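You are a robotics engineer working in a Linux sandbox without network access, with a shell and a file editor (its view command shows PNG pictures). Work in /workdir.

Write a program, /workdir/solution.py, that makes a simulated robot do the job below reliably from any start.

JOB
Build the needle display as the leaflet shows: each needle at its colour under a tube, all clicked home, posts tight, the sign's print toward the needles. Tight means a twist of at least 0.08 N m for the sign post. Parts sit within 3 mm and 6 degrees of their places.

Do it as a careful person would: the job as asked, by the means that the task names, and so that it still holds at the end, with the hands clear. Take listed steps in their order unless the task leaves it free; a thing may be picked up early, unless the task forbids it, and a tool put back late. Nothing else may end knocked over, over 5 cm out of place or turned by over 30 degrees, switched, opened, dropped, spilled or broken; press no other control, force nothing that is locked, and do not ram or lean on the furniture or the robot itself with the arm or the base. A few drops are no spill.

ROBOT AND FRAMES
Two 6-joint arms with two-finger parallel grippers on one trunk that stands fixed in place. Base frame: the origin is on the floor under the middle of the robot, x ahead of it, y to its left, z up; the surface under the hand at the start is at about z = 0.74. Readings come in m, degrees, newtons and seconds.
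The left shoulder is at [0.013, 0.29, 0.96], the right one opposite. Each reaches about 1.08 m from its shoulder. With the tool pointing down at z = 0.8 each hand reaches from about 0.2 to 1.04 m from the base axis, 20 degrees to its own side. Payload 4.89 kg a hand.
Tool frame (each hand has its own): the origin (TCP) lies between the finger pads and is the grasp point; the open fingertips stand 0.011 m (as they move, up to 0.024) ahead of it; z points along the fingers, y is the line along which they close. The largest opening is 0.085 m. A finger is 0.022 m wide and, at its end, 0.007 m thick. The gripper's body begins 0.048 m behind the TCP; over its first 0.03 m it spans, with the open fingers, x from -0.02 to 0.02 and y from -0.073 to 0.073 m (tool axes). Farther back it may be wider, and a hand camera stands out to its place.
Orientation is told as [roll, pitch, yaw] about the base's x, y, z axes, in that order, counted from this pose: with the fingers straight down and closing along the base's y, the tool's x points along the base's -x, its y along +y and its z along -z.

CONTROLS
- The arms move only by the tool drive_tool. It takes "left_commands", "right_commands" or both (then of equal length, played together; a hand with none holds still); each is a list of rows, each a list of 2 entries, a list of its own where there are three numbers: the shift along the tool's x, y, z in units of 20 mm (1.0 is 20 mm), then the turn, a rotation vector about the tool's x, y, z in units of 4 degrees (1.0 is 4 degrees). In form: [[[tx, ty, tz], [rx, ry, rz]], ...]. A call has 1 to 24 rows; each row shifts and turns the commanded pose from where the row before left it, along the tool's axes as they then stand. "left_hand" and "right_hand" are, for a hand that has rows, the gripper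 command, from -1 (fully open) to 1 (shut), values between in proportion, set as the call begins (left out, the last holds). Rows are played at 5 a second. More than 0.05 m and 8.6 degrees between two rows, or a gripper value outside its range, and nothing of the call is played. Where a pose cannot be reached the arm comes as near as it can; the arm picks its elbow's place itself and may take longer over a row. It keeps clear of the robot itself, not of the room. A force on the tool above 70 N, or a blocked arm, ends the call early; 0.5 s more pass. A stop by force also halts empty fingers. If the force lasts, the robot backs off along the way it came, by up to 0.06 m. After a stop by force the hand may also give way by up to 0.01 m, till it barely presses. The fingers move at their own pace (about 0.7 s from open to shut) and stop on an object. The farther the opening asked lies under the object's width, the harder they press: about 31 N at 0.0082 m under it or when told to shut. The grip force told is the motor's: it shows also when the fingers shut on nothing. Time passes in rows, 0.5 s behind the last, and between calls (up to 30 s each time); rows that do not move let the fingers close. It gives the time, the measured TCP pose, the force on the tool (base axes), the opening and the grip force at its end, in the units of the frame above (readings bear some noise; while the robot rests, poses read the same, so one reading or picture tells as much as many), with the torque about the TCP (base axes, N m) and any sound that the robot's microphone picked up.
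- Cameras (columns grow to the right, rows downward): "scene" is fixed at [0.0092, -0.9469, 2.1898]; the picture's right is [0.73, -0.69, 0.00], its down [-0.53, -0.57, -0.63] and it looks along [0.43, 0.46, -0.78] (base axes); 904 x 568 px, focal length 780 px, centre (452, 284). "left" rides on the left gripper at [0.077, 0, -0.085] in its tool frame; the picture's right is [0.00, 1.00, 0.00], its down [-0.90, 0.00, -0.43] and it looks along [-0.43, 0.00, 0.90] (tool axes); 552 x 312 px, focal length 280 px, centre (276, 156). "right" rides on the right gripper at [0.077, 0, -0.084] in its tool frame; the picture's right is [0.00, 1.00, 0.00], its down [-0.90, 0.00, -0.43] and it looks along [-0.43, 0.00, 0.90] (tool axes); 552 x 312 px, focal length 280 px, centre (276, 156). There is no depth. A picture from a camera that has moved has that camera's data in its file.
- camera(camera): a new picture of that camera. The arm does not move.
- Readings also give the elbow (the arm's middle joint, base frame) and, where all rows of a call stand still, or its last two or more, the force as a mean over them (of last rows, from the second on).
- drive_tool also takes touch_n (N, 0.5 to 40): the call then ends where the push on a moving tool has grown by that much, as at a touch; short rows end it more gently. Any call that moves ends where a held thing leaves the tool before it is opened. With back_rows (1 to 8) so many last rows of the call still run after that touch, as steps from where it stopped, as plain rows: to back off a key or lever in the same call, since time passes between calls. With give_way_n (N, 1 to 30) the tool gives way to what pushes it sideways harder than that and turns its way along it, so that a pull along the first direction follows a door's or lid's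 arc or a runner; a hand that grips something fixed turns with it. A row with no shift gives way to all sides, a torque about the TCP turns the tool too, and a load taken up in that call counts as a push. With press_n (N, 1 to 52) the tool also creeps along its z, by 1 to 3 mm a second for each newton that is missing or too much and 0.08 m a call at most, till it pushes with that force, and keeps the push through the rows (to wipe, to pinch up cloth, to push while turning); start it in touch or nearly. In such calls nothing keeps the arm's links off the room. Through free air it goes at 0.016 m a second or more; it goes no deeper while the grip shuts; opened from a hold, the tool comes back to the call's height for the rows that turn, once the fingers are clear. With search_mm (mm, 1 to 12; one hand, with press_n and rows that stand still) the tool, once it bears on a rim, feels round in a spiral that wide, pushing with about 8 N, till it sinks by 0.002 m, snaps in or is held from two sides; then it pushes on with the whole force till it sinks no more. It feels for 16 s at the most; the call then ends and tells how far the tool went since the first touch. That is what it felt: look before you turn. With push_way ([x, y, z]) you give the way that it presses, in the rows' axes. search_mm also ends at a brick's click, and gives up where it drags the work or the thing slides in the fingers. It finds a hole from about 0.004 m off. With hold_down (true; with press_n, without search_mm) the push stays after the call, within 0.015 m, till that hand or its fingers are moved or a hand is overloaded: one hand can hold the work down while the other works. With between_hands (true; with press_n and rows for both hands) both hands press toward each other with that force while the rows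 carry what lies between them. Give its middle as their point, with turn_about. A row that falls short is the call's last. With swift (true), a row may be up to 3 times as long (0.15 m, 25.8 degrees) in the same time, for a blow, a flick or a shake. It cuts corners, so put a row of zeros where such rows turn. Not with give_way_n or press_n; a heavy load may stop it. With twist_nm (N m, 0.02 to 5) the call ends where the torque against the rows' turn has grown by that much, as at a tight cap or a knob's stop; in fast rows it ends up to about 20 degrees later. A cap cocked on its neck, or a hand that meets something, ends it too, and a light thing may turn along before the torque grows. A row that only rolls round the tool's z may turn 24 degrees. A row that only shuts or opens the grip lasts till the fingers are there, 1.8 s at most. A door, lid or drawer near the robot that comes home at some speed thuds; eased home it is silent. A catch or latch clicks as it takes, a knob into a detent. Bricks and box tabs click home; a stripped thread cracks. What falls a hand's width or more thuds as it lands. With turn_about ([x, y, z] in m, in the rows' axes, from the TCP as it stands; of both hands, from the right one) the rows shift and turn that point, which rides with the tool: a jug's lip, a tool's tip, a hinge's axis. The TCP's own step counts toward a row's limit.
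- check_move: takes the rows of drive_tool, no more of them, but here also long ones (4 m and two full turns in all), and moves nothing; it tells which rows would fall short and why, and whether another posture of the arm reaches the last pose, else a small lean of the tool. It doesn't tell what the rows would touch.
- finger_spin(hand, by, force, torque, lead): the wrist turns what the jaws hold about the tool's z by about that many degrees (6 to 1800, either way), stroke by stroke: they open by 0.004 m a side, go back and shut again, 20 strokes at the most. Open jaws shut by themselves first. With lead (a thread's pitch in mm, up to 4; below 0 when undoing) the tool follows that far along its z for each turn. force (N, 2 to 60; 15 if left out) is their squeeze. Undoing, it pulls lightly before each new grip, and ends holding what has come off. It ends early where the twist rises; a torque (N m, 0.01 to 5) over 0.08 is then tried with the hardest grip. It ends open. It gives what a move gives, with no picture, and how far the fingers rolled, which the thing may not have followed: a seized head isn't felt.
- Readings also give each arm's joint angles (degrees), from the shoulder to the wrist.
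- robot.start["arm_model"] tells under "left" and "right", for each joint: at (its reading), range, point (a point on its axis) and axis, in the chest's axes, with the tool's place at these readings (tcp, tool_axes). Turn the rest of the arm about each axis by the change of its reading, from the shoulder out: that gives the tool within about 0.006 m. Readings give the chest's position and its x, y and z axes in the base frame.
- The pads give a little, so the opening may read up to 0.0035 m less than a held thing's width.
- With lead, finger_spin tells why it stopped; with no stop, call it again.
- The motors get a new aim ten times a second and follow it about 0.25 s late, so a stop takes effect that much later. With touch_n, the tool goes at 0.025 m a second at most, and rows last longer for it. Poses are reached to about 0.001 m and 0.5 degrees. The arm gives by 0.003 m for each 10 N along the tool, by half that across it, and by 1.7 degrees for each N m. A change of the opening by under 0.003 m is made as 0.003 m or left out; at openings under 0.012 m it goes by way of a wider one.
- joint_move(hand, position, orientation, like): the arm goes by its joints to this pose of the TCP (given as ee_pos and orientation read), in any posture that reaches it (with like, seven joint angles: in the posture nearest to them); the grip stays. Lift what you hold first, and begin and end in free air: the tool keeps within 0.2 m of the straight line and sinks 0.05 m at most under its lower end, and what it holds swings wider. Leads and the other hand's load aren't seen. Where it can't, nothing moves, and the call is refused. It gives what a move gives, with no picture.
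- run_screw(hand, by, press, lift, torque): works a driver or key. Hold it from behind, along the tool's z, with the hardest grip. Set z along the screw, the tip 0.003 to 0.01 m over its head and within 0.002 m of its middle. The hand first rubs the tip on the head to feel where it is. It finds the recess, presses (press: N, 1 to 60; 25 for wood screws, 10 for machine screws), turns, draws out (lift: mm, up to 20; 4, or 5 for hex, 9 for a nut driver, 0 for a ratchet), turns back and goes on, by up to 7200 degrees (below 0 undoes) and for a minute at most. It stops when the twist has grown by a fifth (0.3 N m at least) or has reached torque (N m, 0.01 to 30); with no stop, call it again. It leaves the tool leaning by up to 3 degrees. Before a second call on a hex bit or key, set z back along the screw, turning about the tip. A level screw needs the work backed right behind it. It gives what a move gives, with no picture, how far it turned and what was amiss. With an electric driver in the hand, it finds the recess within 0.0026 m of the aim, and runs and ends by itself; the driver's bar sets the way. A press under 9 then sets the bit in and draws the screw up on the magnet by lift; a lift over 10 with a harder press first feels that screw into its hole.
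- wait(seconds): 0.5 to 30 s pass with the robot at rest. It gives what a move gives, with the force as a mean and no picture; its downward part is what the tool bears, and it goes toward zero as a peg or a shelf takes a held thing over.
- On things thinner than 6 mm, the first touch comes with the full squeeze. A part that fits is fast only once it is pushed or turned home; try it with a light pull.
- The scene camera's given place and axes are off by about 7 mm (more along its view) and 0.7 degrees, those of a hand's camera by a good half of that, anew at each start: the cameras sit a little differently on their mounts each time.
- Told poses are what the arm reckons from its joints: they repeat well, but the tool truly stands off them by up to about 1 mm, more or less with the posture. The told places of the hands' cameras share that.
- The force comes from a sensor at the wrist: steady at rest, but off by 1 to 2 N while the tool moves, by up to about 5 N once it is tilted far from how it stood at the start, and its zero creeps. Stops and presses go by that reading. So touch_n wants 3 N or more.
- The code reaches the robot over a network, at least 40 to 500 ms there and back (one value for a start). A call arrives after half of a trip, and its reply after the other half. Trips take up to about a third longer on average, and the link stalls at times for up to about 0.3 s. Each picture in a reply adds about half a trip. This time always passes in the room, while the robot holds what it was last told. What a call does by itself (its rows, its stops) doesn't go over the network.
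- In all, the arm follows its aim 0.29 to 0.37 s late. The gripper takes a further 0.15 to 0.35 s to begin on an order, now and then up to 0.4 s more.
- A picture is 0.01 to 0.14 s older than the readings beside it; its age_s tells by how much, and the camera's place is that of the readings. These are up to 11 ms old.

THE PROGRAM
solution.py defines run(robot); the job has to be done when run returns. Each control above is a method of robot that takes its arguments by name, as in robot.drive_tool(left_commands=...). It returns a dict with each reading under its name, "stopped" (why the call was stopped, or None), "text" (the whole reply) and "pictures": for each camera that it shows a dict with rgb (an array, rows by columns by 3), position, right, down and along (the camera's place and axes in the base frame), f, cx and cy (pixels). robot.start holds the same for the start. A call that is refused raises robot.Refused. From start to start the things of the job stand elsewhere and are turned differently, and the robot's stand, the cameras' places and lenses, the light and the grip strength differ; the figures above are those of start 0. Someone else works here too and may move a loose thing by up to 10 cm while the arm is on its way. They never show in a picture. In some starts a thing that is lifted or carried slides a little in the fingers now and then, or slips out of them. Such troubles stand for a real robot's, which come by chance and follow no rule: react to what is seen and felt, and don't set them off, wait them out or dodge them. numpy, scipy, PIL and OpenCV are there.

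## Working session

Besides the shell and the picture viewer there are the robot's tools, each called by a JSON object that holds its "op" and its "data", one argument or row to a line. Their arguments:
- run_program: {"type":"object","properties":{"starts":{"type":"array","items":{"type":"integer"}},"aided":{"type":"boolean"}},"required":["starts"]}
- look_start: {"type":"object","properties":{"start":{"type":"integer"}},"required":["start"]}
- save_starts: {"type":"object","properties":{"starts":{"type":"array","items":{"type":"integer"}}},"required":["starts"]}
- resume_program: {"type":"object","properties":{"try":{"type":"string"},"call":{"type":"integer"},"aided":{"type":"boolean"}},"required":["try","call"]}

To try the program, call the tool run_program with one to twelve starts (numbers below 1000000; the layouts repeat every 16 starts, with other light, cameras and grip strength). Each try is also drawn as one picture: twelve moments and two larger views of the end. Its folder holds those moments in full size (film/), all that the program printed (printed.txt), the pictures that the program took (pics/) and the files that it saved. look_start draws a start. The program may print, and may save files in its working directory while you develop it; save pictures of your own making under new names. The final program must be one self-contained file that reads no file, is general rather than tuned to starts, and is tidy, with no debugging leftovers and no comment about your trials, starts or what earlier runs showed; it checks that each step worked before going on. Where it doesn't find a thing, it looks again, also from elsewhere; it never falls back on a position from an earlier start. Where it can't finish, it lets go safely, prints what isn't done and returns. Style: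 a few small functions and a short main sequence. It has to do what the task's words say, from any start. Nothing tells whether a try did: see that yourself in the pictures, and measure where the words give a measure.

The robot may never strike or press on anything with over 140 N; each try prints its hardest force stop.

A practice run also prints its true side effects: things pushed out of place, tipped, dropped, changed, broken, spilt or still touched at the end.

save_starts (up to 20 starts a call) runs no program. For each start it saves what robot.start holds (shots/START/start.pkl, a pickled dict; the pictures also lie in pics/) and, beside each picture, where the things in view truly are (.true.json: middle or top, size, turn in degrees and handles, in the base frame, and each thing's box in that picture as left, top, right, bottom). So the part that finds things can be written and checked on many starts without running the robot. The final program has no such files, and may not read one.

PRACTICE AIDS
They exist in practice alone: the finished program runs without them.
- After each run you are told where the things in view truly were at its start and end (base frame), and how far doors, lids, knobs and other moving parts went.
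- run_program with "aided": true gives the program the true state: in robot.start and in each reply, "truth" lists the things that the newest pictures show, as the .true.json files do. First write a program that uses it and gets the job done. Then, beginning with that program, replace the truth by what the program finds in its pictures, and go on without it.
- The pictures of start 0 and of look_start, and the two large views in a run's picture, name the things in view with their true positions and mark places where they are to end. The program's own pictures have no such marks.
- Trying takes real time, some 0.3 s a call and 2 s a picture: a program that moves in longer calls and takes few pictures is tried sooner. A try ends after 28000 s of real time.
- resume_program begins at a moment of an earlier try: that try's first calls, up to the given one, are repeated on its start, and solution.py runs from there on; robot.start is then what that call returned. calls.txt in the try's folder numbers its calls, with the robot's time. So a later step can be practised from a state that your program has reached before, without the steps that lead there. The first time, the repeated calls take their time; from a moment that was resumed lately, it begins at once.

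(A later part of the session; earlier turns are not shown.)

```bash
cd /workdir && ls && wc -l src/*.py && cat build.sh
```

```text
body.py
brief.py
build.sh
edlib.py
exp
f1.py
f2.py
f3.py
geo.py
lib0.py
mont.py
ns
off.py
old
ortho.py
p1.py
p2.py
p3.py
par.sh
pd.py
pics
runs
sh.py
shots
solution.py
src
src_015
src_016
src_ok014
start0
sv
t1.py
t10.py
t11.py
t12.py
t13.py
t14.py
t2.py
t3.py
t4.py
t5.py
t6.py
t7.py
t8.py
t9.py
v1.py
v10.py
v11.py
v12.py
v13.py
v14.py
v15.py
v16.py
v17.py
v18.py
v19.py
v2.py
v20.py
v3.py
v4.py
v5.py
v6.py
v7.py
v8.py
v9.py
view
wb.py
   84 src/a_core.py
  100 src/b_arm.py
  120 src/c_shapes.py
  163 src/d_view.py
  105 src/e_base.py
  211 src/f_find.py
  172 src/g_bench.py
  172 src/h_pick.py
  310 src/i_job.py
 1437 total
#!/bin/bash
# usage: ./build.sh [experiment.py]
cd /workdir; cat src/*.py $1 > solution.py; python3 -c "import ast;ast.parse(open('solution.py').read())" && wc -l solution.py
```

```bash
cd /workdir && cat src/a_core.py src/b_arm.py src/c_shapes.py
```

```text
"""Builds the needle display: needles, cover tubes, sign posts and the sign, in the leaflet's order."""
import collections
import itertools

import cv2
import numpy as np
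from scipy import ndimage
from scipy.optimize import least_squares
from scipy.spatial.transform import Rotation

# Lengths are in metres, angles in degrees, forces in newtons.
TABLE = 0.74
UP = np.array([0.0, 0.0, 1.0])
DOWN = np.diag([-1.0, 1.0, -1.0, 1.0])      # the tool's pose with the fingers straight down


class Trouble(Exception):
    """A step did not work out."""


# ---------------------------------------------------------------- poses

def unit(v):
    return v / np.linalg.norm(v, axis=-1, keepdims=True)


def shift(*offset):
    pose = np.eye(4)
    pose[:3, 3] = np.ravel(offset)
    return pose


def turn(axes, angles):
    pose = np.eye(4)
    pose[:3, :3] = Rotation.from_euler(axes, angles, degrees=True).as_matrix()
    return pose


def spin(vector):
    pose = np.eye(4)
    pose[:3, :3] = Rotation.from_rotvec(vector).as_matrix()
    return pose


def along(foot, axis):
    """A frame at foot whose z is axis and whose y is level."""
    x, y, z = unit(np.asarray(axis, float))
    return shift(foot) @ turn('yz', [np.degrees(np.arccos(np.clip(z, -1, 1))), np.degrees(np.arctan2(y, x))])


def apply(pose, points):
    return np.asarray(points) @ pose[:3, :3].T + pose[:3, 3]


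def raised(pose, height):
    return shift(0, 0, height) @ pose


def backed(tool, distance):
    """A tool pose drawn up so that the pads stay in their planes."""
    return shift(distance * unit(UP - tool[2, 1] * tool[:3, 1])) @ tool


def inverse(pose):
    return np.linalg.inv(pose)


def apart(a, b):
    """The distance and the angle between two poses."""
    angle = Rotation.from_matrix(a[:3, :3].T @ b[:3, :3]).magnitude()
    return np.linalg.norm(a[:3, 3] - b[:3, 3]), np.degrees(angle)


def near(a, b, distance, angle):
    return np.all(np.less(apart(a, b), (distance, angle)))


def line(a, b, step=0.04, step_angle=8.0):
    """Evenly spaced poses from a (left out) to b."""
    distance, angle = apart(a, b)
    count = max(1, int(np.ceil(max(distance / step, angle / step_angle))))
    vector = Rotation.from_matrix(a[:3, :3].T @ b[:3, :3]).as_rotvec()
    return [shift((b - a)[:3, 3] * t) @ a @ spin(vector * t) for t in np.arange(1, count + 1) / count]


# ---------------------------------------------------------------- the arms

SHOULDER = np.array([0.06, -0.42, 0.96])    # of the right arm; the left arm is its mirror image
UPPER_ARM, FOREARM, SIDE_STEP, WRIST, HAND = 0.425, 0.392, 0.134, 0.1, 0.242
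JOINT_LOW = np.array([-100, -60, 16, -55, 22, -170])
JOINT_HIGH = np.array([100, 105, 155, 200, 158, 170])
FULL_OPENING = 0.0852
YIELD = 0.0006                              # how far the tool gives to a newton


def as_rows(poses):
    """The rows of drive_tool that lead from the first of these poses through the others."""
    steps = [inverse(a) @ b for a, b in zip(poses, poses[1:])]
    return [[list(step[:3, 3] / 0.02), list(Rotation.from_matrix(step[:3, :3]).as_rotvec(degrees=True) / 4)]
            for step in steps]


class Arm:
    """One arm with its gripper and its hand camera."""

    def __init__(self, robot, side):
        self.robot, self.side = robot, side
        self.mirror = np.diag([1.0, 1.0 if side == 'right' else -1.0, 1.0, 1.0])
        self.camera_error, self.grey = np.zeros(6), None
        self.held = None            # the part in the fingers, with its pose in the tool's frame
        self.source = None          # the pose in which that part was found
        self.clicked = False
        self.read(robot.start)

    def read(self, reply):
        self.pose = shift(reply[self.side + '_ee_pos']) @ turn('xyz', reply[self.side + '_orientation']) @ DOWN
        self.angles = np.delete(reply[self.side + '_joint angles'], 2)
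        self.opening = reply[self.side + '_finger_gap']
        self.force = np.array(reply[self.side + '_wrist_force'])

    def joints(self, pose, slack=0):
        """The joint angles for a tool pose, elbow up; None where it is out of comfortable reach."""
        x, _, z, tcp = (self.mirror @ pose)[:3].T
        centre = tcp - HAND * z - SHOULDER
        pan = np.arctan2(centre[1], centre[0]) - np.arcsin(min(1.0, SIDE_STEP / np.hypot(*centre[:2])))
        out, across = np.array([np.cos(pan), np.sin(pan), 0]), np.array([-np.sin(pan), np.cos(pan), 0])
        link = unit(np.cross(z, across))
        radius, height = (centre - WRIST * link) @ out, centre[2] - WRIST * link[2]
        bend = np.arccos(np.clip((radius ** 2 + height ** 2 - UPPER_ARM ** 2 - FOREARM ** 2)
                                 / (2 * UPPER_ARM * FOREARM), -1, 1))
        lift = np.arctan2(radius, height) - np.arctan2(FOREARM * np.sin(bend), UPPER_ARM + FOREARM * np.cos(bend))
        angles = np.degrees([pan, lift, bend, lift + bend + np.arctan2(link[2], link @ out),
                             np.arccos(z @ across), np.arctan2(np.cross(x, link) @ z, -link @ x)])
        return angles if np.all((JOINT_LOW - slack < angles) & (angles < JOINT_HIGH + slack)) else None

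    def skeleton(self, angles):
        """The tool pose and the chain of points from the elbow to the wrist for these joint angles."""
        pan, lift, bend, pitch, swing, roll = angles
        frames = [shift(SHOULDER) @ turn('yz', [lift, pan]) @ shift(0, 0, UPPER_ARM)]
        frames.append(frames[-1] @ turn('y', bend) @ shift(0, 0, FOREARM))
        frames.append(frames[-1] @ turn('y', -pitch) @ shift(0, SIDE_STEP, 0))
        frames.append(frames[-1] @ shift(WRIST, 0, 0))
        tool = frames[-1] @ turn('x', 90 - swing) @ DOWN @ turn('z', roll) @ shift(0, 0, HAND)
        return self.mirror @ tool @ self.mirror, np.array([(self.mirror @ f)[:3, 3] for f in frames])

    def drive(self, poses, opening=None, **options):
        """Plays a path of tool poses; tells if it was stopped on the way."""
        if opening is not None:
            options[self.side + '_hand'] = float(np.clip(1 - 2 * opening / FULL_OPENING, -1, 1))
        for first in range(0, len(poses), 24):
            rows = as_rows([self.pose] + poses[first:first + 24])
            reply = self.robot.drive_tool(**{self.side + '_commands': rows}, **options)
            self.read(reply)
            self.clicked |= 'snap' in reply['text']
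            if self.held and self.opening < 0.0012:
                self.held = None
                raise Trouble('a part slipped out of the fingers')
            if reply['stopped']:
                return True
        return False

    def move(self, pose, step=0.04, **options):
        return self.drive(line(self.pose, pose, step), **options)

    def settle(self, pose):
        """Moves to a pose and corrects what the joints fall short."""
        for _ in range(4):
            self.move(pose, 0.015)
            if near(self.pose, pose, 0.0005, 0.4):
                break
        if not near(self.pose, pose, 0.003, 2):
            raise Trouble('the arm does not get to its place')

    def relax(self, unloaded):
        """Gives way until the wrist feels about what it felt in free air."""
        for _ in range(3):
            if np.linalg.norm(self.force - unloaded) > 4:
                self.move(shift(0.8 * YIELD * (self.force - unloaded)) @ self.pose)

    def grip(self, opening):
        self.drive([self.pose], opening)

    def look(self):
        return View(self.robot.camera(camera=self.side)['pictures'][self.side], self)


# ---------------------------------------------------------------- shapes

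def rim(bottom, top, *half):
    """Points along a prism's edges, each with its stretch of edge and the normals of its two faces."""
    if len(half) == 1:
        angles = np.linspace(0, 2 * np.pi, 16, endpoint=False)
        ring = 1.01 * half[0] * np.stack([np.cos(angles), np.sin(angles), 0 * angles], 1)
    else:
        ring = np.array([[1, -1, 0], [1, 1, 0], [-1, 1, 0], [-1, -1, 0]]) * [*half, 0]
    faces, rows = unit(np.cross(np.roll(ring, -1, 0) - ring, UP)), []
    spacing = max(0.005, max(half) / 20)
    for corner, following, face, before in zip(ring, np.roll(ring, -1, 0), faces, np.roll(faces, 1, 0)):
        for a, b, other in ((corner + bottom * UP, corner + top * UP, before),
                            (corner + bottom * UP, following + bottom * UP, -UP),
                            (corner + top * UP, following + top * UP, UP)):
            count = int(np.ceil(np.linalg.norm(b - a) / spacing))
            rows += [[a + (b - a) * (i + 0.5) / count, (b - a) / count, face, other] for i in range(count)]
    return np.array(rows).transpose(1, 0, 2)


class Shape:
    """Prisms stacked along z, each (paint, bottom, top, radius) or (paint, bottom, top, half x, half y).

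    The first is the one that is easiest to see; its middle is the shape's anchor.
    """

    def __init__(self, *pieces):
        self.pieces = pieces
        self.paint, bottom, top, *half = pieces[0]
        self.anchor, self.half_length, self.radius = (bottom + top) / 2, (top - bottom) / 2, min(half)
        self.length = max(top for _, _, top, *_ in pieces)
        rims = [(paint, rim(*size)) for paint, *size in pieces]
        self.rims = [(paint, edges[:, self.distance(1.001 * edges[0]) > -1e-5]) for paint, edges in rims]
        self.points = np.concatenate([edges[0] for _, edges in self.rims])

    def distance(self, points):
        """How far points, given in the shape's frame, are from it; negative inside."""
        nearest = np.inf
        for _, bottom, top, *half in self.pieces:
            flat = np.hypot(points[..., :1], points[..., 1:2]) if len(half) == 1 else np.abs(points[..., :2])
            gaps = np.concatenate([flat - half, np.abs(points[..., 2:] - (bottom + top) / 2) - (top - bottom) / 2], -1)
            nearest = np.minimum(nearest, np.linalg.norm(np.maximum(gaps, 0), axis=-1) + np.minimum(gaps.max(-1), 0))
        return nearest


COLOURS = ['white', 'pink', 'yellow', 'green', 'blue', 'purple', 'orange']
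SHAPES = {colour: Shape((colour, 0, 0.023, 0.006), ('shaft', 0.026, 0.054, 0.0014)) for colour in COLOURS}
SHAPES['tube'] = Shape(('red', 0.0655, 0.075, 0.0122), ('glass', 0, 0.0655, 0.011))
SHAPES['post'] = Shape(('steel', 0.01, 0.104, 0.008), (None, 0, 0.12, 0.003))
SHAPES['lying post'] = Shape(('sheen', 0.01, 0.104, 0.008), (None, 0, 0.12, 0.003))
SHAPES['sign'] = Shape(('red', 0, 0.034, 0.01, 0.172))
SHAPES['rack'] = Shape(('board', 0, 0.012, 0.09, 0.05))
SHAPES['post board'] = Shape(('board', 0, 0.012, 0.055, 0.025))
SHAPES['studs'] = Shape((None, 0, 0.019, 0.078, 0.038))
SHAPES['peg'] = Shape((None, 0, 0.006, 0.002))
SHAPES['leaflet'] = Shape((None, 0, 0.3, 0.02, 0.215))
LEAST_SCORE = {'board': 0.25, 'tube': 0.36, 'post': 0.42, 'lying post': 0.19, 'sign': 0.42,
               **dict.fromkeys(COLOURS, 0.2)}


class Thing:
    """Something on the table; a needle's kind is its colour."""

    def __init__(self, kind, pose, shape=None, score=0.0):
        self.kind, self.pose, self.score = kind, pose, score
        self.look = 'lying post' if kind == 'post' and not self.standing else kind
        self.shape = shape or SHAPES[self.look]

    @property
    def anchor(self):
        return apply(self.pose, self.shape.anchor * UP)

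    @property
    def standing(self):
        return self.pose[2, 2] > 0.95

    @property
    def spins(self):
        """The turns about its own z that make no difference to its seat."""
        return [0] if self.kind == 'sign' else range(0, 360, 15)

    @property
    def outline(self):
        return apply(self.pose, self.shape.points)

    @property
    def clarity(self):
        """How clearly it was seen; over 1 it counts as found."""
        return self.score / LEAST_SCORE[self.look]

    def distance(self, points):
        return self.shape.distance((points - self.pose[:3, 3]) @ self.pose[:3, :3])


def tip_reach(opening):
    """How far the fingertips stand ahead of the TCP."""
    return np.sqrt(0.057 ** 2 - (opening / 2 - 0.005) ** 2) - 0.034


def finger_points(opening):
    """Points on the surface of the finger on the tool's +y side."""
    profile = np.array([[0, -0.038], [0, 0], [0.007, 0], [0.0135, -0.006], [0.0135, -0.028], [0.03, -0.047]])
    profile = profile + [opening / 2, tip_reach(opening)]
    return np.array([[x, *(a + (b - a) * t)] for a, b in zip(profile, profile[1:])
                     for t in np.linspace(0, 1, int(np.linalg.norm(b - a) / 0.006) + 2)[1:]
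                     for x in np.linspace(-0.011, 0.011, 4)])


def hand_spheres(opening):
    """Spheres (x, y, z, radius) in the tool's frame that together cover the gripper and its camera."""
    knuckle = [opening / 2 + 0.021, tip_reach(opening) - 0.055]
    side = [[*point, 0] for point in finger_points(opening)]
    side += [[x, y, z, 0.012] for y, z in np.linspace(knuckle, [0.058, -0.075], 5) for x in (-0.007, 0.007)]
    side += [[0, 0.025, -0.072, 0.024]]
    middle = [[0, 0, -0.072, 0.024], [0.081, 0, -0.1, 0.024], [0.05, 0, -0.11, 0.02],
              [-0.043, 0, -0.095, 0.024], [-0.043, 0, -0.115, 0.024]]
    middle += [[0, 0, z, 0.044] for z in np.arange(-0.11, -0.26, -0.03)]
    return np.concatenate([side, np.array(side) * [1, -1, 1, 1], middle])
```

```bash
cd /workdir && cat src/d_view.py src/e_base.py
```

```text
# ---------------------------------------------------------------- pictures

# A tint is (red - green, blue - green, lightness) in logarithms, counted from the table's grey.
PAINTS = {'pink': (0.52, 0.25), 'yellow': (0.17, -1.3), 'green': (-0.86, -0.53), 'blue': (-0.69, 0.61),
          'purple': (0.49, 0.82), 'orange': (0.67, -0.82), 'red': (1.1, 0.08), 'board': (-0.24, 0.36),
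          'glass': (-0.09, 0.035), 'steel': (-0.02, 0.07, -0.3), 'white': (0.03, 0, 0.38)}
SHEEN = (0.01, 0.06, -0.01)     # of a lying post, with the lightness counted at 7 in 100


def likeness(tints, tint):
    """About 1 for this tint, 0 for the table, and less for what differs even more."""
    return 1 - np.log2(1 + np.linalg.norm(tints[..., :len(tint)] - np.float32(tint), axis=-1) / np.float32(np.linalg.norm(tint)))


def median(image, size):
    """An image with values of about -3 to 1, without the details of under half this size."""
    levels = np.uint8(np.nan_to_num(60 * image + 190).clip(0, 255))
    return (cv2.medianBlur(levels, size) - np.float32(190)) / 60 + 0 * image


def paint_map(tints, paint):
    """A paint's likeness all over a picture. A needle's shaft shows as a thin line, dark or bright."""
    if paint == 'shaft':
        return np.minimum(2 * np.abs(tints[..., 2] - median(tints[..., 2], 15)), 1)
    if paint == 'sheen':
        return (3 * median(likeness(tints * [1, 1, 0.07], SHEEN), 7) - 0.3).clip(0, 1)
    return likeness(tints, PAINTS[paint])


class View:
    """A picture with its camera's geometry, corrected by what the arm has learnt about its camera."""

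    def __init__(self, picture, arm):
        self.rgb = picture['rgb'].astype(np.float32)
        if arm.grey is None:
            pixels = self.rgb.reshape(-1, 3)
            arm.grey = np.median(pixels[np.argsort(pixels.sum(1))[len(pixels) * 6 // 10:-len(pixels) // 8]], 0)
        self.rgb /= arm.grey
        red, green, blue = np.log(cv2.GaussianBlur(self.rgb, (0, 0), 0.7) + 0.04).transpose(2, 0, 1)
        self.tint = np.stack([red - green, blue - green, (red + green + blue) / 3], -1)
        table = (np.abs(self.tint) < [0.06, 0.06, 0.4]).all(-1)
        self.tint -= np.median(self.tint[table], 0) if table.mean() > 0.1 else 0
        self.focal, self.middle = picture['f'], np.array([picture['cx'], picture['cy']])
        self.told = shift(picture['position'])
        self.told[:3, :3] = Rotation.from_matrix(
            np.stack([picture['right'], picture['down'], picture['along']], 1)).as_matrix()
        self.correct(arm.camera_error)
        finger = np.concatenate([finger_points(arm.opening), [[0.02, 0.07, -0.055], [0.02, 0.01, -0.055]]])
        for side in (1, -1):
            self.hide(apply(arm.pose, finger * [1, side, 1]), 10)

    def hide(self, points, border):
        """Blanks the part of the picture that these points span."""
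        outline, hidden = cv2.convexHull(np.int32(self.pixels(points))), np.zeros(self.rgb.shape[:2], np.uint8)
        cv2.polylines(cv2.fillPoly(hidden, [outline], 1), [outline], True, 1, border)
        self.tint[hidden > 0], self.maps = np.nan, {}

    def correct(self, error):
        self.pose = self.told @ shift(error[:3]) @ spin(error[3:])
        self.eye = self.pose[:3, 3]

    def pixels(self, points):
        local = (np.asarray(points) - self.eye) @ self.pose[:3, :3]
        return local[..., :2] / np.maximum(local[..., 2:], 1e-3) * self.focal + self.middle

    def at_height(self, pixels, z):
        rays = (np.asarray(pixels, float) - self.middle) / self.focal @ self.pose[:3, :2].T + self.pose[:3, 2]
        return self.eye + rays * (z - self.eye[2]) / np.minimum(rays[..., 2:], -1e-3)

    def sample(self, image, points):
        """The image's values where these points show; nan outside it."""
        pixels = self.pixels(points)
        return ndimage.map_coordinates(image, [pixels[..., 1], pixels[..., 0]], order=1, cval=np.nan)

    def shows(self, points):
        return np.isfinite(self.sample(self.tint[..., 0], np.atleast_2d(points)))

    def likeness(self, paint):
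        if paint not in self.maps:
            self.maps = dict(list(self.maps.items())[-2:])
            self.maps[paint] = paint_map(self.tint, paint)
        return self.maps[paint]


def contrast(view, paint, edges, poses, inside, outside):
    """For each pose, the summed contrast across a prism's outline, and the length of outline in view."""
    points, stretch, face, other = edges
    eyes = np.einsum('nji,nj->ni', poses[:, :3, :3], view.eye - poses[:, :3, 3])
    facing = [(points * normal).sum(1) - eyes @ normal.T for normal in (face, other)]
    pose, edge = np.nonzero(facing[0] * facing[1] < 0)
    rays = points[edge] - eyes[pose]
    outward, pixel = np.cross(stretch[edge], rays), np.linalg.norm(rays, axis=1, keepdims=True) / view.focal
    length = np.linalg.norm(outward, axis=1) / pixel[:, 0] ** 2 / view.focal
    outward = unit(outward * np.sign((outward * (face + other)[edge]).sum(1, keepdims=True)))
    steps = np.array([-np.maximum(inside, 1.4 * pixel), np.maximum(outside, 1.4 * pixel)]) * outward
    inner, outer = view.sample(view.likeness(paint),
                               (poses[pose, :3, :3] @ (rays + steps)[..., None])[..., 0] + view.eye)
    value = np.tanh(2 * (inner - outer))
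    seen = np.isfinite(value)
    return [np.bincount(pose[seen], w[seen], len(poses)) for w in (value * length, length)]


def scores(shape, poses, views, slack=0.0):
    """How well the shape shows in the views within slack of each of these poses: 0 not at all, 1 perfectly."""
    poses, parts = np.asarray(poses), []
    for (paint, edges), (_, _, _, *half) in zip(shape.rims, shape.pieces):
        if paint:
            total, length = sum((contrast(view, paint, edges, poses, min(slack, *half), slack) for view in views),
                                np.zeros((2, len(poses))))
            parts.append(total / (length + 20))
    sunk = TABLE - 0.0015 - (poses[:, 2, :3] @ shape.points.T).min(1) - poses[:, 2, 3]
    return np.mean(parts, 0) - 30 * sunk.clip(0)


def refine(thing, views, spread, rounds=14):
    """Fits a thing's pose to the views, searching about spread (x, y, z, three turns) far; gives its score."""
    random, scatter = np.random.default_rng(0), np.eye(6)
    for level in range(rounds):
        steps = random.multivariate_normal(np.zeros(6), scatter, 16)
        steps = np.concatenate([steps, -steps])
        fits = scores(thing.shape, nudged(thing, steps * spread), views, 1.5 * spread[0] * 0.8 ** level)
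        best = steps[np.argsort(fits)[-7:]]
        thing.pose = nudged(thing, best.mean(0, keepdims=True) * spread)[0]
        scatter = 0.55 * scatter + 0.35 * best.T @ best / len(best)
    thing.score = scores(thing.shape, [thing.pose], views)[0]
    return thing.score


def nudged(thing, steps):
    """The thing's poses after small shifts, and turns about its anchor."""
    poses, turns = np.tile(thing.pose, (len(steps), 1, 1)), Rotation.from_rotvec(steps[:, 3:], True).as_matrix()
    poses[:, :3, :3] = turns @ thing.pose[:3, :3]
    poses[:, :3, 3] = thing.anchor + steps[:, :3] + turns @ (thing.pose[:3, 3] - thing.anchor)
    return poses


def gap_to(things, points):
    return np.min([np.full(points.shape[:-1], np.inf)] + [thing.distance(points) for thing in things], 0)


def spots(views, paint, radius, decoys):
    """The places where several views show a patch of this paint that is not on a decoy, the clearest first."""
    patches, found = [], []
    for view in views:
        size = 0.6 * radius * view.focal / (view.eye[2] - TABLE)
        image = np.nan_to_num(view.likeness(paint)).clip(-0.5, 1)
        patch = cv2.GaussianBlur(image, (0, 0), size) - cv2.GaussianBlur(image, (0, 0), 2.5 * size)
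        patches.append(patch + 0 * view.tint[..., 0])
    for view, patch in zip(views, patches):
        peaks = np.argwhere((patch > 0.06) & (patch == ndimage.maximum_filter(np.nan_to_num(patch), 7)))
        peaks = peaks[np.argsort(-patch[tuple(peaks.T)])]
        rays = view.at_height(peaks[:, None, ::-1], TABLE + np.arange(0.004, 0.25, 0.002)[:, None])
        rays = rays[gap_to(decoys, rays).min(1) > 0.002][:40, :48]
        values = np.array([other.sample(image, rays) for other, image in zip(views, patches)])
        strengths = (np.nansum(values, 0) - np.nan_to_num(values).max(0)) / np.isfinite(values).sum(0).clip(2)
        found += [(strength.max(), ray[strength.argmax()]) for strength, ray in zip(strengths, rays)]
    places = np.zeros((0, 3))
    for strength, point in sorted(found, key=lambda spot: -spot[0]):
        if strength > 0.03 and np.all(np.linalg.norm(places - point, axis=1) > 1.3 * radius):
            places = np.vstack([places, point])
    return places


# ---------------------------------------------------------------- the base

# The base's frame lies on its top, in the middle of the row of labels; x points to the collars.
BASE_TOP = TABLE + 0.025
LABELS = {colour: np.array([0.0, 0.042 * (3 - i), 0.0]) for i, colour in enumerate(COLOURS)}
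LABEL_HALF = np.array([0.017, 0.007])
LABEL_STRIP = np.array(list(itertools.product((-0.008, 0.008), np.linspace(-0.144, 0.144, 9), [0])))
COLLAR_X, HOLE_X, HOLE_Y = 0.023, 0.0645, 0.158
SHAPES['base'] = Shape((None, -0.025, 0, 0.046, 0.175))
SHAPES['collar'] = Shape((None, 0, 0.007, 0.0098), (None, 0.007, 0.016, 0.0021))
COLLARS = {colour: shift(LABELS[colour] + [COLLAR_X, 0, 0]) for colour in COLOURS}

# The kind and the pose on the base of each part, in the order in which they go on.
SEATS = {**{colour + ' needle': (colour, COLLARS[colour] @ shift(0, 0, 0.007)) for colour in COLOURS[::-1]},
         **{colour + ' tube': ('tube', COLLARS[colour]) for colour in COLOURS},
         'left post': ('post', shift(HOLE_X, HOLE_Y, -0.006)), 'right post': ('post', shift(HOLE_X, -HOLE_Y, -0.006)),
         'sign': ('sign', shift(HOLE_X, 0, 0.094))}


def label_middle(view, middle, angle, colour):
    """The pixel of a label's middle, from the places of its four edges."""
    axes = turn('z', angle)[:3, :2].T
    channel, steps = view.rgb[..., colour.argmax()], np.linspace(0.003, -0.003, 25)
    for k in (0, 1):
        edges = []
        for sign in (1, -1):
            points = (middle + sign * (LABEL_HALF[k] + steps)[:, None, None] * axes[k]
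                      + np.linspace(-0.75, 0.75, 21)[:, None] * LABEL_HALF[1 - k] * axes[1 - k])
            profile = view.sample(channel, points).mean(1)
            profile -= (colour.max() + profile[:4].mean()) / 2
            i = np.argmax(profile > 0)
            if i == 0:
                return None
            edges.append(np.interp(0, profile[i - 1:i + 1], steps[i - 1:i + 1]))
        middle = middle + axes[k] * (edges[0] - edges[1]) / 2
    return view.pixels(middle)


def label_candidates(view):
    """The colours and middle pixels of all patches that have a label's size."""
    vivid, found = 2 * view.rgb.max(2) - view.rgb.min(2), []
    for level in (1.15, 0.95, 0.75, 1.35, 0.6):
        for outline in cv2.findContours(np.uint8(vivid > level), cv2.RETR_LIST, cv2.CHAIN_APPROX_NONE)[0]:
            if len(outline) < 30:
                continue
            flat = np.float32(view.at_height(outline[:, 0], BASE_TOP)[:, :2] * 1000)
            (x, y), (long, short), angle = cv2.minAreaRect(flat)
            if long < short:
                long, short, angle = short, long, angle + 90
            if 30 < long < 38 and 11 < short < 17 and cv2.contourArea(flat) > 0.78 * long * short:
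                inside = cv2.fillPoly(np.zeros(vivid.shape, np.uint8), [outline], 1) > 0
                tint = np.median(view.tint[inside], 0)[:2]
                if np.isnan(tint).any():
                    continue
                colour = max(COLOURS, key=lambda name: 0.15 if name == 'white' else tint @ unit(PAINTS[name]))
                pixel = label_middle(view, np.array([x / 1000, y / 1000, BASE_TOP]), angle,
                                     np.median(view.rgb[inside], 0))
                if pixel is not None and all(np.linalg.norm(pixel - other) > 5 for _, other in found):
                    found.append((colour, pixel))
    return found


def rough_base(view, labels):
    """The base's frame from two or more labels of one view."""
    names = sorted(labels, key=COLOURS.index)
    places = view.at_height([labels[name] for name in names], BASE_TOP)
    x, y, _ = places[0] - places[-1]
    heading = turn('z', np.degrees(np.arctan2(-x, y)))
    return shift(np.mean(places - apply(heading, [LABELS[name] for name in names]), 0)) @ heading


def labels_in_place(view, candidates, base, within):
    return {colour: pixel for colour, pixel in candidates
            if np.linalg.norm(view.at_height(pixel, BASE_TOP) - apply(base, LABELS[colour])) < within}


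def find_labels(view):
    """The pixels of the base's labels by colour: the largest set of candidates that fits the row."""
    candidates, best = label_candidates(view), {}
    for pair in map(dict, itertools.combinations(candidates, 2)):
        if len(pair) == 2:
            best = max(best, labels_in_place(view, candidates, rough_base(view, pair), 0.008), key=len)
    return best if len(best) > 2 else {}


def calibrate(views):
    """The camera's mounting error and the base's frame that explain the labels in all views."""
    sightings = [(view, labels) for view, labels in ((v, find_labels(v)) for v in views) if labels]
    if len(sightings) < 3:
        raise Trouble('the labels on the base are not in view')
    rough = rough_base(*max(sightings, key=lambda s: len(s[1])))

    def misfit(x):
        base, errors = rough @ shift(x[6:9]) @ spin(x[9] * UP), [x[:3] / 0.04, x[3:6] / 0.08, x[8:9] / 0.004]
        for view, labels in sightings:
            view.correct(x[:6])
            errors += [view.pixels(apply(base, LABELS[name])) - pixel for name, pixel in labels.items()]
        return np.concatenate(errors)

    fit = least_squares(misfit, np.zeros(10), x_scale=0.01, loss='soft_l1', f_scale=0.4)
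    if np.abs(fit.fun).mean() > 0.4:
        raise Trouble('the views of the base do not agree')
    return fit.x[:6], rough @ shift(fit.x[6:9]) @ spin(fit.x[9] * UP)
```

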